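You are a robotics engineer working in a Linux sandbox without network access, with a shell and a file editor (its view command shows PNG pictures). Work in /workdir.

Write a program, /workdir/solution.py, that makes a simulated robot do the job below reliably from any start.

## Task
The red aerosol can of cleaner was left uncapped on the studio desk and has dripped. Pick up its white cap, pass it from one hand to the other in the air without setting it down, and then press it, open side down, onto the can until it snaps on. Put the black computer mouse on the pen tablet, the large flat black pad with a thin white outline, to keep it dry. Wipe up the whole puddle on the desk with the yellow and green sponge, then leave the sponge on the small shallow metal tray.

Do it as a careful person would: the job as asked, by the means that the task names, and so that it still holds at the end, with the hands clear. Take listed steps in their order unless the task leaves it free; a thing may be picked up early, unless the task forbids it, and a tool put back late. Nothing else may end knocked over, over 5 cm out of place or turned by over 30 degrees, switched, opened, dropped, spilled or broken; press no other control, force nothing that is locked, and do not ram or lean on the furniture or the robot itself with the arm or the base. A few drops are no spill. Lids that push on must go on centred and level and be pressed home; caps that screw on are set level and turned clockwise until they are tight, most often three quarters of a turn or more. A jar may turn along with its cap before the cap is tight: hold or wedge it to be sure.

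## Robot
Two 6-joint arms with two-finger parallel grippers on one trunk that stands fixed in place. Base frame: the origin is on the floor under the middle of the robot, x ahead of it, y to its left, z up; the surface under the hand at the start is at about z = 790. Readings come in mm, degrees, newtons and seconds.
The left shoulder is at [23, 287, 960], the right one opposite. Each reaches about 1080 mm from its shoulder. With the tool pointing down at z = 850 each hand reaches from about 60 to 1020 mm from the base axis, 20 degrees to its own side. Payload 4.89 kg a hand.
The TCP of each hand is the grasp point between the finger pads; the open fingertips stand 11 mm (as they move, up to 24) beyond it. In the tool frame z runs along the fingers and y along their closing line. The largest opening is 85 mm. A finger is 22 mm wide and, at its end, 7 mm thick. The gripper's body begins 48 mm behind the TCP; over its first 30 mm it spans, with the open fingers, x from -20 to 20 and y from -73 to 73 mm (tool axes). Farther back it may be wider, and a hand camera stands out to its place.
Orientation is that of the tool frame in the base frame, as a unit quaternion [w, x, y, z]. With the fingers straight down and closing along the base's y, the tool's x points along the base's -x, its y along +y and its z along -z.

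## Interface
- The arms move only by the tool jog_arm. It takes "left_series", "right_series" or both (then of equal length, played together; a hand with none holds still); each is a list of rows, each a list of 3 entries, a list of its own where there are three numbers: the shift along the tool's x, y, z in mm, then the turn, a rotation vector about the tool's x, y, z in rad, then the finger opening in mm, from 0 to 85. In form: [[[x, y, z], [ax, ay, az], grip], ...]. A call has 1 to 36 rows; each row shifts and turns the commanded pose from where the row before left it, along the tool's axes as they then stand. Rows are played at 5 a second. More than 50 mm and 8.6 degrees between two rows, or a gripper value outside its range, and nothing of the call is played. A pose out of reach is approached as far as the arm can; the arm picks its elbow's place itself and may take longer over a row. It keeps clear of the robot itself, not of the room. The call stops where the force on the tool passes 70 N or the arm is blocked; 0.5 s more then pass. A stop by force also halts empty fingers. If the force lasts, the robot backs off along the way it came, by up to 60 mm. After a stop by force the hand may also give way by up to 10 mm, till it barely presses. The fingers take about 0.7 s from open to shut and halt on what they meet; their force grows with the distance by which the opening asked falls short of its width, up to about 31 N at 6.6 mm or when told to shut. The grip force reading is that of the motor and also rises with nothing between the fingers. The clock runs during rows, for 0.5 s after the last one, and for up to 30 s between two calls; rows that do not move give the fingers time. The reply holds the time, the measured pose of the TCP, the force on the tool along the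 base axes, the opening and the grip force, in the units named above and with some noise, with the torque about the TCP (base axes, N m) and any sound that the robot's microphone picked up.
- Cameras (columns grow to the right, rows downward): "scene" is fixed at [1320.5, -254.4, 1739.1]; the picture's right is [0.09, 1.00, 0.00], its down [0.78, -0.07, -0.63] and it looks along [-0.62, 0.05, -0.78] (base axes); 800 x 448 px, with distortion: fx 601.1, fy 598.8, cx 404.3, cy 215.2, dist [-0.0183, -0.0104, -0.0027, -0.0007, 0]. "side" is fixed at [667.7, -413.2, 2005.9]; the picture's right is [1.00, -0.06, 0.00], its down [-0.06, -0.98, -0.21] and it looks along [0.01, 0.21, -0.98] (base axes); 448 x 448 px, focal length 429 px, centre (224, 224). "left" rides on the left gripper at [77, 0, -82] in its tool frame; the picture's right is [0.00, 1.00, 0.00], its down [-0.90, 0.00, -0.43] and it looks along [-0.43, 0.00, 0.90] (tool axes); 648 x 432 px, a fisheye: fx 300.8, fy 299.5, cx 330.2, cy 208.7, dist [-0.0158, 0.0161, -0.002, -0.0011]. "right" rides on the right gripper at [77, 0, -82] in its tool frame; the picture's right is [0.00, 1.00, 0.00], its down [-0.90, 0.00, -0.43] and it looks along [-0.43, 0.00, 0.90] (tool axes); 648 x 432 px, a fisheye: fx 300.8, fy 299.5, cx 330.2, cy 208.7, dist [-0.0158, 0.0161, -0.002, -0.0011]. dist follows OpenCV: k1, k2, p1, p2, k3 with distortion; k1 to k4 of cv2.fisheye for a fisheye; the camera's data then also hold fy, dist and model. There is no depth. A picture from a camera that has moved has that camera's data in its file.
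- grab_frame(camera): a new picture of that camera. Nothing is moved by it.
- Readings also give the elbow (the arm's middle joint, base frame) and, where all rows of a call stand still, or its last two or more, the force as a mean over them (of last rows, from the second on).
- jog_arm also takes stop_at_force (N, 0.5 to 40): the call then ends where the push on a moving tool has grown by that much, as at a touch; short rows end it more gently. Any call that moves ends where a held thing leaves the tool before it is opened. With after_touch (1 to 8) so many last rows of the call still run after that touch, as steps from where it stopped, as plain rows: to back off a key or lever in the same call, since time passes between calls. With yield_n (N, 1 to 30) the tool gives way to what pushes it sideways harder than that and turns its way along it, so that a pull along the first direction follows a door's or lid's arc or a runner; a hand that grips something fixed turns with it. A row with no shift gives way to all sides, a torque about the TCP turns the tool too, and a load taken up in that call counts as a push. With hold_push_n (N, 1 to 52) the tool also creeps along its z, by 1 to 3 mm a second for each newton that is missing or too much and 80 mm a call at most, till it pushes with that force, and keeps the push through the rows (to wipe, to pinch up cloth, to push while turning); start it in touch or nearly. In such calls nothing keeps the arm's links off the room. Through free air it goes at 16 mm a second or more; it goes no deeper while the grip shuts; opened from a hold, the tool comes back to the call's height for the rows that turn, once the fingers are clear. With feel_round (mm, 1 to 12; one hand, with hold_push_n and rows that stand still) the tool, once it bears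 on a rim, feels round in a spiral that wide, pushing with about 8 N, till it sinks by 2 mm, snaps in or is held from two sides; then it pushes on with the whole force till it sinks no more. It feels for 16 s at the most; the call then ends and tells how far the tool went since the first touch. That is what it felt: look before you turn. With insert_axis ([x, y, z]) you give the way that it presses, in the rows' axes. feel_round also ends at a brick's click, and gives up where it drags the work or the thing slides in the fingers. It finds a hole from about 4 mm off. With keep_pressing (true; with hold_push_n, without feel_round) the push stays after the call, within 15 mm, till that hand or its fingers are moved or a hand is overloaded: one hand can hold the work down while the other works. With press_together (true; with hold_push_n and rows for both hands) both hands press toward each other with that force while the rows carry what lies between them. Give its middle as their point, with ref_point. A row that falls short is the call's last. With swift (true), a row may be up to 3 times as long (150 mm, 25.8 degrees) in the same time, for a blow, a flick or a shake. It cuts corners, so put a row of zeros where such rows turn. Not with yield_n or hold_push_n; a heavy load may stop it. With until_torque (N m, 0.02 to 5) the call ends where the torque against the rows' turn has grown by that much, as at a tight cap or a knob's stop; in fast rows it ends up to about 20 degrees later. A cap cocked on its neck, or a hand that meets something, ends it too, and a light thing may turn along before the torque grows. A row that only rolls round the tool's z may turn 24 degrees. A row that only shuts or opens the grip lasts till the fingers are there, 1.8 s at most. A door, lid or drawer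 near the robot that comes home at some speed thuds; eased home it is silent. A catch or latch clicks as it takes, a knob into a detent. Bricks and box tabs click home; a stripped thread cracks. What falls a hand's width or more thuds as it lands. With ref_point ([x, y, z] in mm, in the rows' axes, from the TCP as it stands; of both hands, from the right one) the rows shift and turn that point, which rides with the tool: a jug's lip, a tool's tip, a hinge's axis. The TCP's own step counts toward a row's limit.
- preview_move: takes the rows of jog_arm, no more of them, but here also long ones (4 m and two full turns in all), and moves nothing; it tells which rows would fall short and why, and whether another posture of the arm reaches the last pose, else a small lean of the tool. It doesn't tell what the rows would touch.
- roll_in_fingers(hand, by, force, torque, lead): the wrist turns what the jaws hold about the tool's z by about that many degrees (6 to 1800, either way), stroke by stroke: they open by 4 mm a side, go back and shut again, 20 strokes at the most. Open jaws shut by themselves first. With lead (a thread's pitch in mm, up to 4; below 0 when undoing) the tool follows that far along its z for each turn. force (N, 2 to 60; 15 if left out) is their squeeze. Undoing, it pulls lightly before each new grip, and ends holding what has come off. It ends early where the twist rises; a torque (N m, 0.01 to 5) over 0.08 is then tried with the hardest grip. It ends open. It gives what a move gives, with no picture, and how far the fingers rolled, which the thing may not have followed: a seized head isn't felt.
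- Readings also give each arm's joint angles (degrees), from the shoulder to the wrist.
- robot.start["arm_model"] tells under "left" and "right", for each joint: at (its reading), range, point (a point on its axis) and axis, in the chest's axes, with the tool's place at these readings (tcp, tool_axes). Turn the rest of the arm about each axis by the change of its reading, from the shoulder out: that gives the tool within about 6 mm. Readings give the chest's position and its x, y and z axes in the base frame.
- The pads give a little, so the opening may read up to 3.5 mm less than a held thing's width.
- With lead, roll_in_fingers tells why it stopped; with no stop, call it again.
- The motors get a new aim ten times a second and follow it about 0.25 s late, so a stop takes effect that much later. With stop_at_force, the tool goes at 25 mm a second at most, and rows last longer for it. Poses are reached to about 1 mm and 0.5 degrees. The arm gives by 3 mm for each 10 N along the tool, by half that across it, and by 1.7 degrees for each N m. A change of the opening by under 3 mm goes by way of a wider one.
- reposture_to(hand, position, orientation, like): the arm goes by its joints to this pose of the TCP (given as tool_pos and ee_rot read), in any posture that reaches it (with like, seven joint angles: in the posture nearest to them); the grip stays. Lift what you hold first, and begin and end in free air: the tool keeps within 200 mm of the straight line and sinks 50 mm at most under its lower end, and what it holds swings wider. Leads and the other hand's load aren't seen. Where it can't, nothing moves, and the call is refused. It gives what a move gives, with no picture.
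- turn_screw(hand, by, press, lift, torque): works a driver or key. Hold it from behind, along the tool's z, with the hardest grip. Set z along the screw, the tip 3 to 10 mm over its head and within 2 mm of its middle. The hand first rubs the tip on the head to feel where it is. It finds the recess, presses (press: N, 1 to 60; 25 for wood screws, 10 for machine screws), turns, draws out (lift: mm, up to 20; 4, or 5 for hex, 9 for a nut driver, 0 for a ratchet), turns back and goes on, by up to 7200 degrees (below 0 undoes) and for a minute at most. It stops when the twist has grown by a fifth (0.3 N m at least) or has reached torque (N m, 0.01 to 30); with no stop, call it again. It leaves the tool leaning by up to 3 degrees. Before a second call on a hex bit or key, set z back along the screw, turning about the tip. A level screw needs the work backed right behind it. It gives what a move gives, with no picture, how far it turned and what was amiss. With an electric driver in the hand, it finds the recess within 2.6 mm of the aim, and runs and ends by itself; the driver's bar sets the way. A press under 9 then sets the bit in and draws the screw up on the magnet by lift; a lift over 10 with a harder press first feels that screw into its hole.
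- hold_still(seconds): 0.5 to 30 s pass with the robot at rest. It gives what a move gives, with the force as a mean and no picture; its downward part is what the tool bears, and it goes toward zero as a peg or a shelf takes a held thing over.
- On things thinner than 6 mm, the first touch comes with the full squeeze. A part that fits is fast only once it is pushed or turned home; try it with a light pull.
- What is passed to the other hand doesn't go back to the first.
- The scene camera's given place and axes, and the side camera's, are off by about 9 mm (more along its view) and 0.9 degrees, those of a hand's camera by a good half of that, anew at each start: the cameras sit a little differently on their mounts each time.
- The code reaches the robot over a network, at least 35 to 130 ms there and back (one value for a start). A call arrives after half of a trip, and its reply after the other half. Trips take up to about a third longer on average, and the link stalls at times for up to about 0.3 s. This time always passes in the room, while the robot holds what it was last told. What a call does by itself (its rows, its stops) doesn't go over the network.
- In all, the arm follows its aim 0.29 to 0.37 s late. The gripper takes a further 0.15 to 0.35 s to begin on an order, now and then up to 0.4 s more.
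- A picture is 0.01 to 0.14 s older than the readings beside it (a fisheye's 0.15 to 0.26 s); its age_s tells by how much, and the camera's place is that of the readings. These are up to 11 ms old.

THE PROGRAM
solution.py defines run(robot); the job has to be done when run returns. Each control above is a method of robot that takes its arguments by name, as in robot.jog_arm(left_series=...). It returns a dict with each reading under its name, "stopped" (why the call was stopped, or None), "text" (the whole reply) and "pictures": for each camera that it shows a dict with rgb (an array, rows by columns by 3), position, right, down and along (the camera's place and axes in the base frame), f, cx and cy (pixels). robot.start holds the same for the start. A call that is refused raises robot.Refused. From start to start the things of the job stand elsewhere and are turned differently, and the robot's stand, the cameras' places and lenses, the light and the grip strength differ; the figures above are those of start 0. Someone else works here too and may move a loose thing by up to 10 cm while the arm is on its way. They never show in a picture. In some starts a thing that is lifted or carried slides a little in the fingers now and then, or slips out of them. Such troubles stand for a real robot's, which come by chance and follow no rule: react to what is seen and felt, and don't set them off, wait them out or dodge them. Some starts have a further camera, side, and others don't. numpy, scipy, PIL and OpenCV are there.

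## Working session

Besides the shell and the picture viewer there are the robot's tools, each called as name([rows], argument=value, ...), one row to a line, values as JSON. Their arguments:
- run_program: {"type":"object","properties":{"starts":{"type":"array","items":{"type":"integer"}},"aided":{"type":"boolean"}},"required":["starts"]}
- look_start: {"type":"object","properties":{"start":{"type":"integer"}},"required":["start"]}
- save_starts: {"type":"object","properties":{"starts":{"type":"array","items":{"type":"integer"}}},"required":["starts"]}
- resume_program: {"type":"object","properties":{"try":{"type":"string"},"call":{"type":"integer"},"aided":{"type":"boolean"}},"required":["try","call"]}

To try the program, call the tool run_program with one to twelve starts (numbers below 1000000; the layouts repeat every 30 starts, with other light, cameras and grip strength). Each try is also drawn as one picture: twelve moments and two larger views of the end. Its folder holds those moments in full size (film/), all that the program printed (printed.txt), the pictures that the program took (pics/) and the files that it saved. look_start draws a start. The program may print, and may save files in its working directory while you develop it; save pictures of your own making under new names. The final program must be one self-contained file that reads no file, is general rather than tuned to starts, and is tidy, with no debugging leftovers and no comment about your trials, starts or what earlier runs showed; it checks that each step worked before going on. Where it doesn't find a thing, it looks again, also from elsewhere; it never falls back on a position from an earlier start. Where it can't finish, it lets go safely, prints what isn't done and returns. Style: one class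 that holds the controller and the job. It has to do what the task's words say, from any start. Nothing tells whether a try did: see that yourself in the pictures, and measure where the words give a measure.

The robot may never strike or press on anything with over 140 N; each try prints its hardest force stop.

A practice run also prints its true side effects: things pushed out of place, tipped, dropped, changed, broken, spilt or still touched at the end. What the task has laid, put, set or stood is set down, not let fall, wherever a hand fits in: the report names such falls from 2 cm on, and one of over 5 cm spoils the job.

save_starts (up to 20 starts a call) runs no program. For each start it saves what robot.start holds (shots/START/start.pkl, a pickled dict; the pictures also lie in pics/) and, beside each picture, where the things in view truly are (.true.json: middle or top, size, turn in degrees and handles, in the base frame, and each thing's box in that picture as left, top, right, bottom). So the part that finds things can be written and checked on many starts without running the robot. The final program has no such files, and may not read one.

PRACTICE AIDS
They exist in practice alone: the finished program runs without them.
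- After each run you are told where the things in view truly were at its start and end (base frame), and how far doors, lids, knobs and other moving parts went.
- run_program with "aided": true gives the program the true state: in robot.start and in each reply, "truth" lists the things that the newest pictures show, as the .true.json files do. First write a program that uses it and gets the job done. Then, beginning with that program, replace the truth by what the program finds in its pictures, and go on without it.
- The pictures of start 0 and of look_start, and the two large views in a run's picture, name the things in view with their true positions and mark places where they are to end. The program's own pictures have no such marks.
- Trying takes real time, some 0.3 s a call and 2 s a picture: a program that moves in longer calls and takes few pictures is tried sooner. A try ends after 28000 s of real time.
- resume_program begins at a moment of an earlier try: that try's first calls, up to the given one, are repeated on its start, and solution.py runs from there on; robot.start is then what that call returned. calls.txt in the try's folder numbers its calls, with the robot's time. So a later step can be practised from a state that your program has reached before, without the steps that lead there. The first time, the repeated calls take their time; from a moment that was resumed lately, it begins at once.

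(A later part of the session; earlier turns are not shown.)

run_program(starts=[100,101,103,104,106,108], aided=true)

```text
start 100: the program ran to its end; ended at 304 s after 94 calls; force stops 0; side effects: bench sponge was laid on the spill, not wiped over it; picture: runs/028_start100/film.png
truly, at the start (base frame, mm): lid middle [530.0, -80.0, 816.0], turned -90.0 degrees; oven cleaner can middle [617.0, -72.0, 887.0], turned 6.0 degrees; computer mouse middle [472.0, 273.0, 811.0], turned 87.0 degrees; pen tablet middle [690.0, -390.0, 794.0], turned -87.0 degrees; bench sponge middle [662.0, 21.0, 806.0]; parts tray middle [504.0, -225.0, 797.0], turned -5.0 degrees; stage piano a sharp seven key middle [427.0, -279.0, 736.0], turned to -0.0 degrees (shut 0.0, open 3.0); stage piano g sharp seven key middle [427.0, -253.0, 736.0], turned to -0.0 degrees (shut 0.0, open 3.0); stage piano f sharp seven key middle [427.0, -227.0, 736.0], turned to -0.0 degrees (shut 0.0, open 3.0); stage piano d sharp seven key middle [427.0, -184.0, 736.0], turned to -0.0 degrees (shut 0.0, open 3.0); stage piano c eight key middle [400.0, -312.0, 728.0], turned to -0.0 degrees (shut 0.0, open 3.0); stage piano a seven key middle [389.0, -266.0, 728.0], turned to -0.0 degrees (shut 0.0, open 3.0); stage piano b seven key middle [390.0, -291.0, 728.0], turned to -0.0 degrees (shut 0.0, open 3.0); stage piano c sharp seven key middle [427.0, -156.0, 736.0], turned to -0.0 degrees (shut 0.0, open 3.0); stage piano g seven key middle [389.0, -240.0, 728.0], turned to -0.0 degrees (shut 0.0, open 3.0); stage piano f seven key middle [390.0, -215.0, 728.0], turned to -0.0 degrees (shut 0.0, open 3.0)
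truly, at the end (base frame, mm): lid middle [616.0, -72.0, 980.0], turned -45.0 degrees; oven cleaner can middle [616.0, -72.0, 887.0], turned 6.0 degrees; computer mouse middle [472.0, 273.0, 811.0], turned 87.0 degrees; pen tablet middle [690.0, -390.0, 794.0], turned -87.0 degrees; bench sponge middle [662.0, 21.0, 806.0]; parts tray middle [504.0, -225.0, 797.0], turned -5.0 degrees; stage piano a sharp six key middle [427.0, -114.0, 736.0], turned to -0.0 degrees (shut 0.0, open 3.0); stage piano g sharp six key middle [427.0, -88.0, 736.0], turned to -0.0 degrees (shut 0.0, open 3.0); stage piano c sharp seven key middle [427.0, -156.0, 736.0], turned to -0.0 degrees (shut 0.0, open 3.0); stage piano f sharp six key middle [427.0, -61.0, 736.0], turned to -0.0 degrees (shut 0.0, open 3.0); stage piano d sharp seven key middle [427.0, -184.0, 736.0], turned to -0.0 degrees (shut 0.0, open 3.0); stage piano d sharp six key middle [427.0, -19.0, 736.0], turned to -0.0 degrees (shut 0.0, open 3.0); stage piano f sharp seven key middle [427.0, -227.0, 736.0], turned to -0.0 degrees (shut 0.0, open 3.0); stage piano b six key middle [390.0, -126.0, 728.0], turned to -0.0 degrees (shut 0.0, open 3.0); stage piano c seven key middle [391.0, -145.0, 728.0], turned to -0.0 degrees (shut 0.0, open 3.0); stage piano a six key middle [389.0, -100.0, 728.0], turned to -0.0 degrees (shut 0.0, open 3.0)
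truly, parts that move: stage piano a sharp seven key turns from 0 (shut) to 3 (open) degrees: -0 at the start, -0 to -0 on the way, -0 at the end; stage piano g sharp seven key turns from 0 (shut) to 3 (open) degrees: -0 at the start, -0 to -0 on the way, -0 at the end; stage piano f sharp seven key turns from 0 (shut) to 3 (open) degrees: -0 at the start, -0 to -0 on the way, -0 at the end; stage piano d sharp seven key turns from 0 (shut) to 3 (open) degrees: -0 at the start, -0 to -0 on the way, -0 at the end; stage piano c eight key turns from 0 (shut) to 3 (open) degrees: -0 at the start, -0 to -0 on the way, -0 at the end; stage piano a seven key turns from 0 (shut) to 3 (open) degrees: -0 at the start, -0 to -0 on the way, -0 at the end; stage piano b seven key turns from 0 (shut) to 3 (open) degrees: -0 at the start, -0 to -0 on the way, -0 at the end; stage piano c sharp seven key turns from 0 (shut) to 3 (open) degrees: -0 at the start, -0 to -0 on the way, -0 at the end

start 101: the program ran to its end; ended at 205 s after 72 calls; force stops 0; side effects: bench sponge was laid on the spill, not wiped over it; picture: runs/028_start101/film.png
truly, at the start (base frame, mm): lid middle [580.0, -80.0, 816.0], turned -90.0 degrees; oven cleaner can middle [689.0, -88.0, 887.0], turned -106.0 degrees; computer mouse middle [556.0, 278.0, 811.0], turned -101.0 degrees; pen tablet middle [740.0, -390.0, 794.0], turned -87.0 degrees; bench sponge middle [732.0, 98.0, 806.0]; parts tray middle [496.0, -329.0, 797.0], turned -90.0 degrees; stage piano g sharp seven key middle [477.0, -253.0, 736.0], turned to -0.0 degrees (shut 0.0, open 3.0); stage piano a sharp seven key middle [477.0, -279.0, 736.0], turned to -0.0 degrees (shut 0.0, open 3.0);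 stage piano f sharp seven key middle [477.0, -226.0, 736.0], turned to -0.0 degrees (shut 0.0, open 3.0); stage piano d sharp seven key middle [477.0, -184.0, 736.0], turned to -0.0 degrees (shut 0.0, open 3.0); stage piano a seven key middle [439.0, -265.0, 728.0], turned to -0.0 degrees (shut 0.0, open 3.0); stage piano g seven key middle [439.0, -240.0, 728.0], turned to -0.0 degrees (shut 0.0, open 3.0); stage piano b seven key middle [440.0, -291.0, 728.0], turned to -0.0 degrees (shut 0.0, open 3.0); stage piano c eight key middle [450.0, -312.0, 728.0], turned to -0.0 degrees (shut 0.0, open 3.0); stage piano f seven key middle [440.0, -215.0, 728.0], turned to -0.0 degrees (shut 0.0, open 3.0); stage piano c sharp seven key middle [477.0, -156.0, 736.0], turned to -0.0 degrees (shut 0.0, open 3.0)
truly, at the end (base frame, mm): lid middle [684.0, -85.0, 980.0], turned -133.0 degrees; oven cleaner can middle [684.0, -85.0, 887.0], turned -107.0 degrees; computer mouse middle [556.0, 278.0, 811.0], turned -101.0 degrees; pen tablet middle [740.0, -390.0, 794.0], turned -87.0 degrees; bench sponge middle [732.0, 98.0, 806.0]; parts tray middle [496.0, -329.0, 797.0], turned -90.0 degrees; stage piano a sharp six key middle [477.0, -114.0, 736.0], turned to -0.0 degrees (shut 0.0, open 3.0); stage piano c sharp seven key middle [477.0, -156.0, 736.0], turned to -0.0 degrees (shut 0.0, open 3.0); stage piano g sharp six key middle [477.0, -88.0, 736.0], turned to -0.0 degrees (shut 0.0, open 3.0); stage piano d sharp seven key middle [477.0, -184.0, 736.0], turned to -0.0 degrees (shut 0.0, open 3.0); stage piano f sharp six key middle [477.0, -61.0, 736.0], turned to -0.0 degrees (shut 0.0, open 3.0); stage piano f sharp seven key middle [477.0, -226.0, 736.0],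 turned to -0.0 degrees (shut 0.0, open 3.0); stage piano d sharp six key middle [477.0, -19.0, 736.0], turned to -0.0 degrees (shut 0.0, open 3.0); stage piano c seven key middle [441.0, -144.0, 728.0], turned to -0.0 degrees (shut 0.0, open 3.0); stage piano b six key middle [440.0, -125.0, 728.0], turned to -0.0 degrees (shut 0.0, open 3.0); stage piano g sharp seven key middle [477.0, -253.0, 736.0], turned to -0.0 degrees (shut 0.0, open 3.0)
truly, parts that move: stage piano g sharp seven key turns from 0 (shut) to 3 (open) degrees: -0 at the start, -0 to -0 on the way, -0 at the end; stage piano a sharp seven key turns from 0 (shut) to 3 (open) degrees: -0 at the start, -0 to -0 on the way, -0 at the end; stage piano f sharp seven key turns from 0 (shut) to 3 (open) degrees: -0 at the start, -0 to -0 on the way, -0 at the end; stage piano d sharp seven key turns from 0 (shut) to 3 (open) degrees: -0 at the start, -0 to -0 on the way, -0 at the end; stage piano a seven key turns from 0 (shut) to 3 (open) degrees: -0 at the start, -0 to -0 on the way, -0 at the end; stage piano g seven key turns from 0 (shut) to 3 (open) degrees: -0 at the start, -0 to -0 on the way, -0 at the end; stage piano b seven key turns from 0 (shut) to 3 (open) degrees: -0 at the start, -0 to -0 on the way, -0 at the end; stage piano c eight key turns from 0 (shut) to 3 (open) degrees: -0 at the start, -0 to -0 on the way, -0 at the end

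start 103: the program ran to its end; ended at 272 s after 115 calls; force stops 0; side effects: polish aerosol/cap on the floor; bench sponge was laid on the spill, not wiped over it; picture: runs/028_start103/film.png
truly, at the start (base frame, mm): lid middle [580.0, -80.0, 816.0], turned -90.0 degrees; oven cleaner can middle [696.0, -113.0, 887.0], turned -9.0 degrees; computer mouse middle [669.0, 266.0, 811.0], turned 108.0 degrees; pen tablet middle [740.0, -390.0, 794.0], turned -87.0 degrees; bench sponge middle [704.0, -14.0, 806.0]; parts tray middle [522.0, -317.0, 797.0], turned 166.0 degrees; stage piano a sharp seven key middle [477.0, -279.0, 736.0], turned to -0.0 degrees (shut 0.0, open 3.0); stage piano g sharp seven key middle [477.0, -253.0, 736.0], turned to -0.0 degrees (shut 0.0, open 3.0); stage piano c eight key middle [450.0, -312.0, 728.0], turned to -0.0 degrees (shut 0.0, open 3.0); stage piano b seven key middle [440.0, -291.0, 728.0], turned to -0.0 degrees (shut 0.0, open 3.0); stage piano f sharp seven key middle [477.0, -227.0, 736.0], turned to -0.0 degrees (shut 0.0, open 3.0); clip launcher track five pan knob middle [902.0, -350.0, 839.0], turned to 135.0 degrees (shut 0.0, open 270.0); clip launcher track six pan knob middle [904.0, -382.0, 839.0], turned to 135.0 degrees (shut 0.0, open 270.0)
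truly, at the end (base frame, mm): lid middle [-57.0, 873.0, 29.0], turned 178.0 degrees; oven cleaner can middle [696.0, -113.0, 887.0], turned -9.0 degrees; computer mouse middle [669.0, 266.0, 811.0], turned 108.0 degrees; pen tablet middle [740.0, -390.0, 794.0], turned -87.0 degrees; bench sponge middle [704.0, -14.0, 806.0]; parts tray middle [522.0, -317.0, 797.0], turned 166.0 degrees; clip launcher tap button middle [903.0, -452.0, 833.0], slid to -0.0 (shut 0.0, open 2.0); clip launcher scene button middle [906.0, -512.0, 833.0], slid to -0.0 (shut 0.0, open 2.0); clip launcher track six pan knob middle [904.0, -382.0, 839.0], turned to 135.0 degrees (shut 0.0, open 270.0); clip launcher stop all button middle [909.0, -572.0, 833.0], slid to -0.0 (shut 0.0, open 2.0); clip launcher track five pan knob middle [902.0, -350.0, 839.0], turned to 135.0 degrees (shut 0.0, open 270.0); clip launcher track four pan knob middle [901.0, -318.0, 839.0], turned to 135.0 degrees (shut 0.0, open 270.0); clip launcher track three pan knob middle [899.0, -286.0, 839.0], turned to 135.0 degrees (shut 0.0, open 270.0); clip launcher track eight clip two button middle [980.0, -477.0, 832.0], slid to -0.0 (shut 0.0, open 2.0); clip launcher track eight clip one button middle [978.0, -443.0, 832.0], slid to -0.0 (shut 0.0, open 2.0); clip launcher track eight clip three button middle [982.0, -511.0, 832.0], slid to -0.0 (shut 0.0, open 2.0)
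truly, parts that move: stage piano a sharp seven key turns from 0 (shut) to 3 (open) degrees: -0 at the start, -0 to -0 on the way, -0 at the end; stage piano g sharp seven key turns from 0 (shut) to 3 (open) degrees: -0 at the start, -0 to -0 on the way, -0 at the end; stage piano c eight key turns from 0 (shut) to 3 (open) degrees: -0 at the start, -0 to -0 on the way, -0 at the end; stage piano b seven key turns from 0 (shut) to 3 (open) degrees: -0 at the start, -0 to -0 on the way, -0 at the end; stage piano f sharp seven key turns from 0 (shut) to 3 (open) degrees: -0 at the start, -0 to -0 on the way, -0 at the end; clip launcher track five pan knob turns from 0 (shut) to 270 (open) degrees: 135 at the start, 135 to 135 on the way, 135 at the end; clip launcher track six pan knob turns from 0 (shut) to 270 (open) degrees: 135 at the start, 135 to 135 on the way, 135 at the end; clip launcher track one pan knob turns from 0 (shut) to 270 (open) degrees: 135 at the start, 135 to 135 on the way, 135 at the end

start 104: the program ran to its end; ended at 341 s after 117 calls; force stops 0; side effects: bench sponge was laid on the spill, not wiped over it; picture: runs/028_start104/film.png
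truly, at the start (base frame, mm): lid middle [530.0, -80.0, 816.0], turned -90.0 degrees; oven cleaner can middle [676.0, 95.0, 887.0], turned -42.0 degrees; computer mouse middle [483.0, 200.0, 811.0], turned 4.0 degrees; pen tablet middle [690.0, -390.0, 794.0], turned -87.0 degrees; bench sponge middle [656.0, 217.0, 806.0]; parts tray middle [480.0, -434.0, 797.0], turned -7.0 degrees; workstation b four key middle [828.0, 245.0, 854.0], turned to -0.0 degrees (shut 0.0, open 3.0); workstation c five key middle [829.0, 226.0, 854.0], turned to -0.0 degrees (shut 0.0, open 3.0); workstation a four key middle [827.0, 270.0, 854.0], turned to -0.0 degrees (shut 0.0, open 3.0); workstation d five key middle [829.0, 200.0, 854.0], turned to -0.0 degrees (shut 0.0, open 3.0); workstation g four key middle [827.0, 295.0, 854.0], turned to -0.0 degrees (shut 0.0, open 3.0); workstation e five key middle [829.0, 175.0, 854.0], turned to -0.0 degrees (shut 0.0, open 3.0); workstation f five key middle [828.0, 156.0, 854.0], turned to -0.0 degrees (shut 0.0, open 3.0); workstation f four key middle [828.0, 320.0, 854.0], turned to -0.0 degrees (shut 0.0, open 3.0); workstation g five key middle [827.0, 130.0, 854.0], turned to -0.0 degrees (shut 0.0, open 3.0); workstation e four key middle [829.0, 339.0, 854.0], turned to -0.0 degrees (shut 0.0, open 3.0)
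truly, at the end (base frame, mm): lid middle [675.0, 97.0, 980.0], turned 64.0 degrees; oven cleaner can middle [675.0, 97.0, 887.0], turned -41.0 degrees; computer mouse middle [483.0, 200.0, 811.0], turned 4.0 degrees; pen tablet middle [690.0, -390.0, 794.0], turned -87.0 degrees; bench sponge middle [656.0, 217.0, 806.0]; parts tray middle [480.0, -434.0, 797.0], turned -7.0 degrees; workstation d six key middle [829.0, 36.0, 854.0], turned to -0.0 degrees (shut 0.0, open 3.0); workstation c six key middle [829.0, 61.0, 854.0], turned to -0.0 degrees (shut 0.0, open 3.0); workstation e six key middle [829.0, 10.0, 854.0], turned to -0.0 degrees (shut 0.0, open 3.0); workstation b five key middle [828.0, 80.0, 854.0], turned to -0.0 degrees (shut 0.0, open 3.0); workstation f six key middle [828.0, -9.0, 854.0], turned to -0.0 degrees (shut 0.0, open 3.0); workstation a five key middle [827.0, 106.0, 854.0], turned to -0.0 degrees (shut 0.0, open 3.0); workstation g six key middle [827.0, -34.0, 854.0], turned to -0.0 degrees (shut 0.0, open 3.0); workstation g five key middle [827.0, 130.0, 854.0], turned to -0.0 degrees (shut 0.0, open 3.0); workstation a six key middle [827.0, -59.0, 854.0], turned to -0.0 degrees (shut 0.0, open 3.0); workstation f five key middle [828.0, 156.0, 854.0], turned to -0.0 degrees (shut 0.0, open 3.0)
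truly, parts that move: workstation b four key turns from 0 (shut) to 3 (open) degrees: -0 at the start, -0 to -0 on the way, -0 at the end; workstation c five key turns from 0 (shut) to 3 (open) degrees: -0 at the start, -0 to -0 on the way, -0 at the end; workstation a four key turns from 0 (shut) to 3 (open) degrees: -0 at the start, -0 to -0 on the way, -0 at the end; workstation d five key turns from 0 (shut) to 3 (open) degrees: -0 at the start, -0 to -0 on the way, -0 at the end; workstation g four key turns from 0 (shut) to 3 (open) degrees: -0 at the start, -0 to -0 on the way, -0 at the end; workstation e five key turns from 0 (shut) to 3 (open) degrees: -0 at the start, -0 to -0 on the way, -0 at the end; workstation f five key turns from 0 (shut) to 3 (open) degrees: -0 at the start, -0 to -0 on the way, -0 at the end; workstation f four key turns from 0 (shut) to 3 (open) degrees: -0 at the start, -0 to -0 on the way, -0 at the end

start 106: the program ran to its end; ended at 271 s after 106 calls; force stops 0; side effects: polish aerosol/cap on the floor; polish aerosol/cap was dropped, not set down; bench sponge was laid on the spill, not wiped over it; picture: runs/028_start106/film.png
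truly, at the start (base frame, mm): lid middle [630.0, -130.0, 816.0], turned -90.0 degrees; oven cleaner can middle [771.0, -99.0, 887.0], turned -95.0 degrees; computer mouse middle [633.0, 205.0, 811.0], turned -84.0 degrees; pen tablet middle [790.0, -440.0, 794.0], turned -87.0 degrees; bench sponge middle [779.0, 2.0, 806.0]; parts tray middle [565.0, -421.0, 797.0], turned -9.0 degrees
truly, at the end (base frame, mm): lid middle [-1115.0, -1653.0, 29.0], turned 71.0 degrees; oven cleaner can middle [771.0, -99.0, 887.0], turned -95.0 degrees; computer mouse middle [633.0, 205.0, 811.0], turned -84.0 degrees; pen tablet middle [790.0, -440.0, 794.0], turned -87.0 degrees; bench sponge middle [779.0, 2.0, 806.0]; parts tray middle [565.0, -421.0, 797.0], turned -9.0 degrees; stage piano c eight key middle [500.0, -362.0, 728.0], turned to -0.0 degrees (shut 0.0, open 3.0); stage piano b seven key middle [490.0, -341.0, 728.0], turned to -0.0 degrees (shut 0.0, open 3.0); stage piano a sharp seven key middle [527.0, -329.0, 736.0], turned to -0.0 degrees (shut 0.0, open 3.0); stage piano a seven key middle [489.0, -316.0, 728.0], turned to -0.0 degrees (shut 0.0, open 3.0); stage piano g sharp seven key middle [527.0, -303.0, 736.0], turned to -0.0 degrees (shut 0.0, open 3.0); stage piano g seven key middle [489.0, -290.0, 728.0], turned to -0.0 degrees (shut 0.0, open 3.0); stage piano f sharp seven key middle [527.0, -277.0, 736.0], turned to -0.0 degrees (shut 0.0, open 3.0); stage piano f seven key middle [490.0, -265.0, 728.0], turned to -0.0 degrees (shut 0.0, open 3.0); stage piano e seven key middle [491.0, -246.0, 728.0], turned to -0.0 degrees (shut 0.0, open 3.0); stage piano d sharp seven key middle [527.0, -234.0, 736.0], turned to -0.0 degrees (shut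 0.0, open 3.0)
truly, parts that move: stage piano d sharp seven key turns from 0 (shut) to 3 (open) degrees: -0 at the start, -0 to -0 on the way, -0 at the end; stage piano f sharp seven key turns from 0 (shut) to 3 (open) degrees: -0 at the start, -0 to -0 on the way, -0 at the end; stage piano c sharp seven key turns from 0 (shut) to 3 (open) degrees: -0 at the start, -0 to -0 on the way, -0 at the end; stage piano g sharp seven key turns from 0 (shut) to 3 (open) degrees: -0 at the start, -0 to -0 on the way, -0 at the end; stage piano a sharp seven key turns from 0 (shut) to 3 (open) degrees: -0 at the start, -0 to -0 on the way, -0 at the end; stage piano a sharp six key turns from 0 (shut) to 3 (open) degrees: -0 at the start, -0 to -0 on the way, -0 at the end; workstation b six key turns from 0 (shut) to 3 (open) degrees: -0 at the start, -0 to -0 on the way, -0 at the end; stage piano g sharp six key turns from 0 (shut) to 3 (open) degrees: -0 at the start, -0 to -0 on the way, -0 at the end

start 108: the program ran to its end; ended at 263 s after 99 calls; force stops 0; side effects: polish aerosol/cap on the floor; bench sponge was laid on the spill, not wiped over it; picture: runs/028_start108/film.png
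truly, at the start (base frame, mm): lid middle [580.0, -80.0, 816.0], turned -90.0 degrees; oven cleaner can middle [668.0, -99.0, 887.0], turned -169.0 degrees; computer mouse middle [656.0, 264.0, 811.0], turned 150.0 degrees; pen tablet middle [740.0, -390.0, 794.0], turned -87.0 degrees; bench sponge middle [706.0, 37.0, 806.0]; parts tray middle [500.0, -186.0, 797.0], turned 105.0 degrees; stage piano f sharp five key middle [477.0, 104.0, 736.0], turned to -0.0 degrees (shut 0.0, open 3.0); stage piano g sharp five key middle [477.0, 77.0, 736.0], turned to -0.0 degrees (shut 0.0, open 3.0); stage piano d sharp five key middle [477.0, 146.0, 736.0], turned to -0.0 degrees (shut 0.0, open 3.0); stage piano a sharp five key middle [477.0, 51.0, 736.0], turned to -0.0 degrees (shut 0.0, open 3.0); stage piano c sharp five key middle [477.0, 174.0, 736.0], turned to -0.0 degrees (shut 0.0, open 3.0); stage piano f five key middle [440.0, 115.0, 728.0], turned to -0.0 degrees (shut 0.0, open 3.0); stage piano g five key middle [439.0, 90.0, 728.0], turned to -0.0 degrees (shut 0.0, open 3.0); stage piano e five key middle [441.0, 134.0, 728.0], turned to -0.0 degrees (shut 0.0, open 3.0); stage piano a five key middle [439.0, 65.0, 728.0], turned to -0.0 degrees (shut 0.0, open 3.0); stage piano d five key middle [442.0, 160.0, 728.0], turned to -0.0 degrees (shut 0.0, open 3.0)
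truly, at the end (base frame, mm): lid middle [797.0, -508.0, 28.0], turned 110.0 degrees; oven cleaner can middle [668.0, -99.0, 887.0], turned -169.0 degrees; computer mouse middle [656.0, 264.0, 811.0], turned 150.0 degrees; pen tablet middle [740.0, -390.0, 794.0], turned -87.0 degrees; bench sponge middle [706.0, 37.0, 806.0]; parts tray middle [500.0, -186.0, 797.0], turned 105.0 degrees; stage piano a sharp four key middle [477.0, 216.0, 736.0], turned to -0.0 degrees (shut 0.0, open 3.0); stage piano g sharp four key middle [477.0, 243.0, 736.0], turned to -0.0 degrees (shut 0.0, open 3.0); stage piano c sharp five key middle [477.0, 174.0, 736.0], turned to -0.0 degrees (shut 0.0, open 3.0); stage piano f sharp four key middle [477.0, 269.0, 736.0], turned to -0.0 degrees (shut 0.0, open 3.0); stage piano d sharp five key middle [477.0, 146.0, 736.0], turned to -0.0 degrees (shut 0.0, open 3.0); stage piano d sharp four key middle [477.0, 311.0, 736.0], turned to -0.0 degrees (shut 0.0, open 3.0); stage piano f sharp five key middle [477.0, 104.0, 736.0], turned to -0.0 degrees (shut 0.0, open 3.0); stage piano b four key middle [440.0, 205.0, 728.0], turned to -0.0 degrees (shut 0.0, open 3.0); stage piano c five key middle [441.0, 186.0, 728.0], turned to -0.0 degrees (shut 0.0, open 3.0); stage piano a four key middle [440.0, 230.0, 728.0], turned to -0.0 degrees (shut 0.0, open 3.0)
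truly, parts that move: stage piano f sharp five key turns from 0 (shut) to 3 (open) degrees: -0 at the start, -0 to -0 on the way, -0 at the end; stage piano g sharp five key turns from 0 (shut) to 3 (open) degrees: -0 at the start, -0 to -0 on the way, -0 at the end; stage piano d sharp five key turns from 0 (shut) to 3 (open) degrees: -0 at the start, -0 to -0 on the way, -0 at the end; stage piano a sharp five key turns from 0 (shut) to 3 (open) degrees: -0 at the start, -0 to -0 on the way, -0 at the end; stage piano c sharp five key turns from 0 (shut) to 3 (open) degrees: -0 at the start, -0 to -0 on the way, -0 at the end; stage piano f five key turns from 0 (shut) to 3 (open) degrees: -0 at the start, -0 to -0 on the way, -0 at the end; stage piano g five key turns from 0 (shut) to 3 (open) degrees: -0 at the start, -0 to -0 on the way, -0 at the end; stage piano e five key turns from 0 (shut) to 3 (open) degrees: -0 at the start, -0 to -0 on the way, -0 at the end
```

```bash
cd /workdir; ls runs | tail -20; for s in 103 106 108; do echo == $s; cat runs/028_start$s/out.txt | cut -c1-220 | tail -40; done
```

```text
023_start102
023_start103
023_start104
023_start105
023_start106
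023_start107
023_start108
023_start109
024_start100
025_start100
026_start100
027_start100
027_start103
027_start106
028_start100
028_start101
028_start103
028_start104
028_start106
028_start108
== 103
   0.0 c0 [0] post False
  21.8 c13 [8]   find can [ 696.8 -112.7  790.     0.     0.     0. ] 
  21.8 c13 [8] the can is at [ 697. -113.]
  21.8 c13 [8]   find tablet [ 750.8 -389.5  790.    93.1    0.     0. ] 
  21.8 c13 [8] the tablet is at [ 751. -389.]
  21.8 c13 [8]   find tray [ 523.1 -317.5  790.   166.2    0.     0. ] 
  21.8 c13 [8] the tray is at [ 523. -318.]
  21.8 c13 [8]   find cap [580.7 -80.1 790.    0.    0.    0. ] 
  21.8 c13 [8] the cap is at [581. -80.]
  21.8 c13 [8]   find mouse [669.6 266.3 790.   17.8   0.    0. ] 
  21.8 c13 [8] the mouse is at [670. 266.]
  21.8 c13 [8]   find sponge [704.4 -13.9 790.  -85.2   0.    0. ] 
  21.8 c13 [8] the sponge is at [704. -14.]
  58.2 c16 [9]   find cap [581.1 -80.6 790.    0.    0.    0. ] 
  60.8 c18 [10]   find cap [581.  -80.6 790.    0.    0.    0. ] 
  66.5 c20 [10]   grip left [580.4 -80.2 831.1 -59.7  -0.1   0.5] 56.5 41.0
  89.3 c29 [12] the cap slipped out of the left hand
 104.8 c33 [13]   find cap [ 480.5 -145.6  790.     0.     0.     0. ] 
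 104.8 c33 [13] the cap is now at [ 480. -146.]
 124.0 c39 [16]   find cap None 
 124.0 c39 [16] it is not plain how the cap lies
 127.5 c41 [17]   find cap None 
 130.3 c43 [18]   find cap None 
 162.0 c57 [24]   find cap None 
 190.8 c73 [30]   find cap None 
 190.8 c73 [30] the cap is nowhere to be seen
 197.4 c76 [31]   find cap [ 477.5 -146.6  790.     0.     0.     0. ] 
 208.9 c82 [34]   find cap None 
 208.9 c82 [34] it is not plain how the cap lies
 212.3 c84 [35]   find cap None 
 214.9 c86 [36]   find cap None 
 246.0 c100 [42]   find cap None 
 272.4 c115 [48]   find cap None 
 272.4 c115 [48] the cap is nowhere to be seen
 272.4 c115 [48] real 501 {'left': array([-1.7,  5.3, -2.1,  0. ,  0.3,  0.1]), 'right': array([ 7.4,  1.9,  0.6,  0.2, -0.1,  0.2])}
== 106
   0.0 c0 [0] post True
  21.1 c12 [8]   find can [771.1 -98.4 790.    0.    0.    0. ] 
  21.1 c12 [8] the can is at [771. -98.]
  21.1 c12 [8]   find tablet [ 799.7 -438.7  790.    92.9    0.     0. ] 
  21.1 c12 [8] the tablet is at [ 800. -439.]
  21.1 c12 [8]   find tray [ 565.  -419.2  790.   171.     0.     0. ] 
  21.1 c12 [8] the tray is at [ 565. -419.]
  21.1 c12 [8]   find cap [ 630.1 -129.5  790.     0.     0.     0. ] 
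  21.1 c12 [8] the cap is at [ 630. -129.]
  21.1 c12 [8]   find mouse [632.7 205.3 790.    6.3   0.    0. ] 
  21.1 c12 [8] the mouse is at [633. 205.]
  21.1 c12 [8]   find sponge [779.6   2.5 790.   66.7   0.    0. ] 
  21.1 c12 [8] the sponge is at [780.   2.]
  57.6 c15 [9]   find cap [ 630.4 -130.   790.     0.     0.     0. ] 
  60.5 c17 [10]   find cap [ 630.3 -129.7  790.     0.     0.     0. ] 
  67.0 c19 [10]   grip left [ 632.  -130.9  831.6  -70.3    0.1    0.4] 56.8 39.7
  90.6 c27 [12]   grip right [ 623.9 -133.9 1026.4   27.    83.1   -0.1] 56.7 39.7
  96.3 c30 [12] the cap is passed from the left hand to the right
 106.7 c35 [12] the cap slipped out of the right hand
 116.5 c39 [13]   find cap None 
 121.4 c41 [14]   find cap None 
 154.7 c57 [20]   find cap None 
 186.4 c75 [26]   find cap [ 426.8 -464.2  790.     0.     0.     0. ] 
 211.9 c82 [29]   find cap None 
 211.9 c82 [29] it is not plain how the cap lies
 215.2 c84 [30]   find cap [ 543.4 -425.2  804.     0.     0.     0. ] 
 215.2 c84 [30] the cap is now at [ 543. -425.]
 231.5 c90 [33]   find cap None 
 231.5 c90 [33] it is not plain how the cap lies
 235.2 c92 [34]   find cap [ 554.1 -415.9  804.     0.     0.     0. ] 
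 251.3 c98 [37]   find cap None 
 251.3 c98 [37] it is not plain how the cap lies
 254.9 c100 [38]   find cap [ 555.4 -418.3  804.     0.     0.     0. ] 
 270.8 c106 [41]   find cap None 
 270.8 c106 [41] it is not plain how the cap lies
 270.8 c106 [41] real 532 {'left': array([ 4.1, -0.4,  8.4, -0. ,  0.4, -0.1]), 'right': array([ 4.5, -3. ,  0.4, -0.2, -0.4, -0.1])}
== 108
   0.0 c0 [0] post True
  21.4 c12 [8]   find can [668.5 -98.8 790.    0.    0.    0. ] 
  21.4 c12 [8] the can is at [669. -99.]
  21.4 c12 [8]   find tablet [ 750.2 -390.7  790.    92.9    0.     0. ] 
  21.4 c12 [8] the tablet is at [ 750. -391.]
  21.4 c12 [8]   find tray [ 500.7 -186.8  790.   105.3    0.     0. ] 
  21.4 c12 [8] the tray is at [ 501. -187.]
  21.4 c12 [8]   find cap [580.6 -80.4 790.    0.    0.    0. ] 
  21.4 c12 [8] the cap is at [581. -80.]
  21.4 c12 [8]   find mouse [656.7 263.5 790.   60.5   0.    0. ] 
  21.4 c12 [8] the mouse is at [657. 264.]
  21.4 c12 [8]   find sponge [706.7  36.6 790.  124.6   0.    0. ] 
  21.4 c12 [8] the sponge is at [707.  37.]
  58.2 c15 [9]   find cap [581.  -80.3 790.    0.    0.    0. ] 
  60.7 c17 [10]   find cap [581.1 -80.4 790.    0.    0.    0. ] 
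  67.2 c19 [10]   grip left [581.7 -80.3 829.8 -40.2  20.   -0. ] 56.6 24.3
  95.3 c27 [12]   grip right [ 576.1  -83.5 1026.8   33.2   83.3   -0.1] 56.6 24.7
 100.2 c30 [12] the cap is passed from the left hand to the right
 113.6 c34 [12] the cap slipped out of the right hand
 128.6 c37 [13]   find cap None 
 131.5 c39 [14]   find cap None 
 165.0 c54 [20]   find cap None 
 192.1 c68 [26]   find cap [668.6 269.6 790.    0.    0.    0. ] 
 208.5 c75 [29]   find cap None 
 208.5 c75 [29] it is not plain how the cap lies
 212.0 c77 [30]   find cap [670.  284.1 790.    0.    0.    0. ] 
 226.8 c83 [33]   find cap None 
 226.8 c83 [33] it is not plain how the cap lies
 230.2 c85 [34]   find cap [670.2 286.6 790.    0.    0.    0. ] 
 245.0 c91 [37]   find cap None 
 245.0 c91 [37] it is not plain how the cap lies
 248.4 c93 [38]   find cap [670.2 286.5 790.    0.    0.    0. ] 
 263.1 c99 [41]   find cap None 
 263.1 c99 [41] it is not plain how the cap lies
 263.1 c99 [41] real 536 {'left': array([ 1.4,  1.9, -3.3, -0.1, -0.6, -0.1]), 'right': array([ 1.8, -2.8, 13.1,  0.3,  0.2,  0.4])}
```

```bash
cd /workdir; cat solution.py | tail -60; wc -l dev/p_*.py; cat dev/final.sh
```

```text
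import sys; sys.path.insert(0,'/workdir/dev')
from wrap import Dev
import numpy as np
class D(Dev):
    drops=1
    def find_posture(s,views):
        r=super().find_posture(views)
        t=s.truth.get('lid',{})
        s.say(f"  POSTURE {r} {s.tilt} {s.place['cap'][[0,1,3]]} truth {t.get('centre')} {t.get('tilt')} {t.get('yaw')} "+' '.join(dict.fromkeys(f'{x[0]:.2f}/{x[1]}/{round(x[2][3]%360/10)*10}' for x in sorted(s.fits,key=lambda f:-f[0])[:5]))); s.fits=[]
        return r
    def drop(s,hand):
        s.drops-=1
        if s.rng.random()<0.7: s.move(hand,s.pose(hand)+(0,0,0,0,-s.rng.uniform(5,25),0))
        s.grip[hand]=70.; s.robot.jog_arm(**{hand+'_series':[[[0,0,0],[0,0,0],70]]*4}); s.fingers(hand,0)
    def cap_in_hand(s,hand,views):
        if s.drops and not s.post: s.drop(hand)
        return super().cap_in_hand(hand,views)
    def watch_can(s,hand,yaw):
        super().watch_can(hand,yaw)
        if s.drops and s.post: s.drop(s.other(hand))
def run(robot):
    s=D(robot); s.rng=np.random.default_rng(int(abs(robot.start['left_tool_pos'][0])*10))
    s.post=s.rng.random()<0.5; s.say(f'post {s.post}')
    def f():
        s.attempt(s.survey); s.attempt(s.cap_can,5)
    s.go(f)
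  126 dev/p_cam.py
  294 dev/p_find.py
  157 dev/p_head.py
  544 dev/p_job.py
  105 dev/p_move.py
  335 dev/p_plan.py
 1561 total
cd /workdir; cat dev/p_{head,cam,find,plan,move,job}.py > dev/built.py; cp dev/built.py solution.py; python3 -c "import ast;ast.parse(open('solution.py').read())"; md5sum solution.py
```

```bash
cd /workdir; cat dev/p_head.py dev/p_cam.py
```

```text
"""Caps the spray can, moves the mouse onto the pen tablet, wipes up the puddle and puts the sponge on its tray.

Lengths are in mm and angles in degrees, in the base frame. A pose of a hand is
(x, y, z, yaw, pitch, roll): at pitch 0 the fingers point down and close across the yaw
direction, and a positive pitch tips them toward it.
"""
import itertools

import cv2
import numpy as np
from scipy import fft, ndimage, optimize, spatial
from scipy.spatial.transform import Rotation

SIDE = {'left': 1, 'right': -1}
DESK = 790.0
WORKSPACE = (380.0, 1000.0, -880.0, 520.0)
SIZE = {'cap': (57, 57, 52), 'can': (57, 57, 195), 'mouse': (118, 74, 42), 'sponge': (96, 66, 32),
        'tray': (94, 70, 14), 'tablet': (430, 205, 8)}
LEAST_FIT = {'cap': 0.45, 'can': 0.25, 'mouse': 0.25, 'sponge': 0.2, 'tray': 0.4, 'tablet': 0.4}
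CAP_SEAT = 164.0
CAP_GRIP = 41.0
SURVEY = {'right': ((640, -250, 1100, 50, -20, 0), (680, -400, 1080, 0, -25, 0), (640, -560, 1100, -50, -20, 0)),
          'left': ((640, 300, 1100, 50, -20, 0), (680, 160, 1080, 0, -25, 0), (640, 50, 1100, -50, -20, 0))}
PARK = {'left': (450, 430, 1150, 0, 0, 0), 'right': (450, -480, 1150, 0, 0, 0)}
CAMERA = np.array([77.0, 0.0, -82.0])
OPEN = {'cap': 80, 'mouse': 85, 'sponge': 76}
SHUT = {'cap': 0, 'mouse': 0, 'sponge': 38}
HELD = {'cap': (50, 61), 'mouse': (66, 78), 'sponge': (36, 50)}
LOW = ('tablet', 'tray', 'sponge')
HOVER = 10.0
COMFORT = 30.0
LEAST_ROOM = 3.0


class DeskJob:
    """The controller, the vision and the steps of the job."""

    def __init__(self, robot):
        self.robot = robot
        self.state = robot.start
        self.mount = {hand: np.zeros(6) for hand in SIDE}
        self.grip = {hand: 85.0 for hand in SIDE}
        self.load = {hand: None for hand in SIDE}
        self.place = {}
        self.wet = np.zeros((0, 2))
        self.puddle = None
        self.keys = None
        self.front = WORKSPACE[0]
        self.spare = []
        self.fallen = False
        self.tilt = 0
        self.laid_toward = np.zeros(2)
        self.capped = False
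        self.giver = None
        self.passed = False
        self.laid = set()
        self.wipes = 0
        self.heard = ''
        self.random = np.random.default_rng(0)

    # Geometry

    @staticmethod
    def axes(pose):
        """The tool's axes, as columns, for one pose or many."""
        pose = np.asarray(pose, float)
        angles = np.stack([pose[..., 3], pose[..., 5], 180 - pose[..., 4]], -1).reshape(-1, 3)
        return Rotation.from_euler('ZXY', angles, degrees=True).as_matrix().reshape(*pose.shape[:-1], 3, 3)

    @staticmethod
    def wrap(angle, period=360):
        return (angle + period / 2) % period - period / 2

    @staticmethod
    def bearing(hand, point):
        """The direction of a point from a hand's shoulder."""
        return np.degrees(np.arctan2(point[..., 1] - 420 * SIDE[hand], point[..., 0] - 60))

    def pose(self, hand):
        w, x, y, z = self.state[hand + '_ee_rot']
        yaw, roll, turn = Rotation.from_quat([x, y, z, w]).as_euler('ZXY', degrees=True)
        position = np.array(self.state[hand + '_tool_pos'], float)
        ahead = self.bearing(hand, position)
        return np.r_[position, ahead + self.wrap(yaw - ahead), self.wrap(180 - turn), roll]

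    def backed(self, pose, distance):
        """Poses drawn back along the fingers."""
        pose = np.array(pose, float)
        pose[..., :3] -= distance * self.axes(pose)[..., 2]
        return pose

    @staticmethod
    def raised(pose, height):
        return np.add(pose, (0, 0, height, 0, 0, 0))

    @staticmethod
    def placed(points, place):
        """Points of a thing at a place: (x, y, z of its foot, yaw, lean about x, lean about y)."""
        return Rotation.from_euler('zxy', place[3:], degrees=True).apply(points) + place[:3]

    @staticmethod
    def fingertip(opening):
        """How far the fingertips stand beyond the grasp point."""
        return np.interp(opening, (0, 30, 58, 74, 85), (24, 23.5, 19.5, 15, 11))

    def finger_parts(self, opening):
        """Pad, knuckle and linkage of both fingers, as points on their edges in the tool frame."""
        y, z = opening / 2, self.fingertip(opening)
        parts = []
        for width, corners in ((11, ((y, z), (y + 8, z), (y + 8, z - 38), (y, z - 38))),
                               (15, ((y, z - 38), (y + 11, z - 36), (y + 31, z - 47), (y + 31, z - 58), (y, z - 58))),
                               (20, ((y - 4, z - 58), (y + 31, z - 58), (58 + opening / 6, -92), (10, -80)))):
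            profile = [np.linspace(a, b, 2, endpoint=False) for a, b in zip(corners, np.roll(corners, -1, 0))]
            part = np.array([(x, *p) for x in (-width, width) for p in np.concatenate(profile)])
            parts += [part, part * (1, -1, 1)]
        return parts

    def solid(self, name):
        """Points on a thing's surface, from the middle of its foot; a lying cap's closed end is toward x."""
        turn = np.exp(1j * np.linspace(0, 2 * np.pi, 36, endpoint=False))
        if name == 'mouse':
            ring = 59 * turn.real + 37j * turn.imag
            profile = [(np.cos(a), 8 + 34 * np.sin(a)) for a in np.linspace(-0.2, 1.5, 10)]
        elif name == 'sponge':
            ring = np.clip(80 * turn.real, -43, 43) + 1j * np.clip(80 * turn.imag, -28, 28) + 5 * turn
            profile = ((1, 2), (1, 30))
        elif name == 'cap':
            ring, profile = turn, ((28.5, 0), (27.3, 48.5), (26.3, 51), (24, 52))
        else:
            top = ((28.5, 212), (25.5, 216)) if self.capped else ((25, 170), (17, 183), (7, 194))
            ring, profile = turn, ((28, 0), (28, 160), *top)
        points = np.array([(scale * p.real, scale * p.imag, height) for scale, height in profile for p in ring])
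        if name == 'cap' and self.tilt:
            points = Rotation.from_euler('y', self.tilt, degrees=True).apply(points - (0, 0, 26))
            points[:, 2] -= points[:, 2].min()
        return points

    def cap_axis(self, place):
        """The direction from the cap's open end to its closed one."""
        return Rotation.from_euler('yz', (self.tilt, place[3]), degrees=True).apply((0, 0, 1))

    def within(self, name, points):
        """Points (x, y) in a thing's own axes."""
        x, y, _, yaw = self.place[name][:4]
        local = (points[..., 0] - x + 1j * (points[..., 1] - y)) * np.exp(-1j * np.radians(yaw))
        return np.stack([local.real, local.imag], -1)

    def outside(self, name, points):
        """How far points (x, y) lie outside the rectangle round a thing."""
        return np.max(abs(self.within(name, points)) - np.divide(SIZE[name][:2], 2), -1)

    def support(self, point):
        """The height at which a thing with its middle at this point rests."""
        for name in ('tray', 'tablet'):
            if name in self.place and self.outside(name, np.asarray(point)) < 0:
                return DESK + SIZE[name][2]
        return DESK

    # Cameras

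    def look(self, hand):
        return self.make_view(hand, self.robot.grab_frame(camera=hand)['pictures'][hand])

    def make_view(self, hand, picture):
        """A picture with its camera's data, the desk's colour and the hand's own place in it."""
        view = dict(picture, hand=hand, axes=np.array([picture[k] for k in ('right', 'down', 'along')], float))
        rgb = picture['rgb'].astype(np.float32)
        pose, parts = self.pose(hand), self.finger_parts(self.state[hand + '_opening'])
        if self.holder('sponge') == hand:
            parts.append(self.load[hand]['points'])
        view.update(log=np.log(rgb + 12), grey=np.log(rgb.mean(2) + 12),
                    hidden=[pose[:3] + part @ self.axes(pose).T for part in parts])
        self.mask(view)
        log, grey = view['log'][view['clear'] > 0], view['grey'][view['clear'] > 0]
        low, high = np.percentile(grey, (15, 60))
        view['desk'] = np.median(log[(grey >= low) & (grey <= high)], 0)
        view['tint'] = view['log'] - view['desk']
        return view

    def mask(self, view):
        """Marks the pixels that the hand does not cover."""
        rows, columns = np.indices(view['grey'].shape)
        clear = (np.hypot(columns - view['cx'], rows - view['cy']) < 1.05 * view['f']).astype(np.uint8)
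        for part in view['hidden']:
            cv2.fillConvexPoly(clear, cv2.convexHull(self.project(view, part).astype(np.int32)), 0)
        clear[-25:] = 0
        view['clear'] = cv2.erode(clear, np.ones((17, 17), np.uint8)).astype(np.float32)

    def eye(self, view, mount=None):
        """The camera's place and axes, corrected for how it really sits on its mount."""
        mount = self.mount[view['hand']] if mount is None else mount
        turn = Rotation.from_rotvec(mount[3:], degrees=True).as_matrix()
        return view['position'] + mount[:3] @ view['axes'], turn @ view['axes']

    def project(self, view, points):
        position, axes = self.eye(view)
        local = (points - position) @ axes.T
        radius = np.hypot(local[..., 0], local[..., 1]) + 1e-9
        angle = np.minimum(np.arctan2(radius, local[..., 2]), 1.6)
        scale = angle * np.polyval([*view['dist'][::-1], 1], angle ** 2) / radius
        return local[..., :2] * scale[..., None] * (view['f'], view['fy']) + (view['cx'], view['cy'])

    @staticmethod
    def grid(area, z, step):
        x, y = np.meshgrid(np.arange(area[0], area[1], step), np.arange(area[2], area[3], step), indexing='ij')
        return np.stack([x, y, np.full_like(x, z, float)], -1)

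    def top_view(self, view, layer, grid, steepest=50):
        """A layer of a view drawn onto a level grid, and a weight that falls as the view gets slanted."""
        pixels = self.project(view, grid).astype(np.float32)
        ray = grid - self.eye(view)[0]
        slant = np.degrees(np.arctan2(np.hypot(ray[..., 0], ray[..., 1]), -ray[..., 2]))
        weight = cv2.remap(view['clear'], pixels, None, cv2.INTER_NEAREST) * np.clip((steepest - slant) / 15, 0, 1)
        return cv2.remap(view[layer], pixels, None, cv2.INTER_LINEAR, borderMode=cv2.BORDER_REPLICATE), weight

    def blend(self, views, layer, grid, steepest=50):
        """The weighted mean of a layer over the views, on a level grid, and where anything is seen."""
        total = weights = 0
        for view in views:
            top, weight = self.top_view(view, layer, grid, steepest)
            total, weights = total + (weight.T * top.T).T, weights + weight
        return (total.T / np.maximum(weights, 1e-3).T).T.astype(np.float32), weights > 0.1

    def track(self, views):
        """Desk features seen in two views: the views' numbers and the two rays in the cameras' axes."""
        step, window = 1.25, (19, 19)
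        grid = self.grid(WORKSPACE, DESK, step)
        tops = []
        for view in views:
            top, weight = self.top_view(view, 'grey', grid)
            top = cv2.GaussianBlur(top, (0, 0), 1) - cv2.GaussianBlur(top, (0, 0), 5)
            top /= np.sqrt(cv2.GaussianBlur(top * top, (0, 0), 6) + 0.022 ** 2)
            tops.append((np.clip(128 + 45 * top, 0, 255).astype(np.uint8),
                         cv2.erode((weight > 0.2).astype(np.uint8), np.ones(window, np.uint8))))
        pairs, rays = [], []
        for i, j in itertools.combinations(range(len(views)), 2):
            first = cv2.goodFeaturesToTrack(tops[i][0], 400, 0.05, 7, mask=tops[i][1] & tops[j][1], blockSize=11)
            if first is None:
                continue
            second = cv2.calcOpticalFlowPyrLK(tops[i][0], tops[j][0], first, None, winSize=window, maxLevel=2)[0]
            for a, b in zip(first[:, 0], second[:, 0]):
                patches = [cv2.getRectSubPix(tops[k][0], window, p.tolist()) for k, p in ((i, a), (j, b))]
                if cv2.matchTemplate(*patches, cv2.TM_CCOEFF_NORMED)[0, 0] > 0.8:
                    pairs.append((i, j))
                    rays.append([axes @ (grid[0, 0] + (p[1] * step, p[0] * step, 0) - position)
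                                 for (position, axes), p in ((self.eye(views[i]), a), (self.eye(views[j]), b))])
        rays = np.array(rays).reshape(-1, 2, 3)
        return np.array(pairs, int).reshape(-1, 2), rays / np.linalg.norm(rays, axis=2, keepdims=True)

    def calibrate(self, views):
        """Finds how both cameras sit on their mounts: rays to one feature must meet, mostly on the desk."""
        pairs, rays = self.track(views)
        if len(pairs) < 100:
            return

        def meet(x):
            mounts = dict(zip(SIDE, x.reshape(2, 6)))
            positions, axes = map(np.array, zip(*(self.eye(view, mounts[view['hand']]) for view in views)))
            a, b = np.einsum('nkij,nki->knj', axes[pairs], rays)
            base, normal = positions[pairs[:, 1]] - positions[pairs[:, 0]], np.cross(a, b)
            parallax = np.linalg.norm(normal, axis=1) + 1e-6
            reach = np.sum(np.cross(base, b) * normal, 1) / parallax ** 2
            return np.sum(base * normal, 1) / parallax, positions[pairs[:, 0], 2] + reach * a[:, 2] - DESK, parallax

        def residuals(x, scale, on_desk):
            gap, height, parallax = meet(x)
            errors = np.r_[gap[parallax_ok], (height * parallax)[on_desk]] / scale
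            expected = np.tile([4, 4, 8, 0.5, 0.5, 0.5], 2)
            return np.r_[scale * np.sign(errors) * np.sqrt(np.log1p(errors ** 2)), x / expected]

        x = np.concatenate([self.mount[hand] for hand in SIDE])
        parallax_ok = meet(x)[2] > 0.15
        on_desk = np.zeros(len(pairs), bool)
        for scale in (3, 1, 0.7, 0.7):
            x = optimize.least_squares(residuals, x, args=(scale, on_desk)).x
            if scale <= 1:
                gap, height, _ = meet(x)
                good = parallax_ok & (abs(gap) < 1.5)
                level = max(np.arange(-5, 4, 0.5), key=lambda h: np.sum(good & (abs(height - h) < 2)))
                on_desk = good & (abs(height - level) < 3.5)
        self.mount = dict(zip(SIDE, x.reshape(2, 6)))
        for view in views:
            self.mask(view)
```

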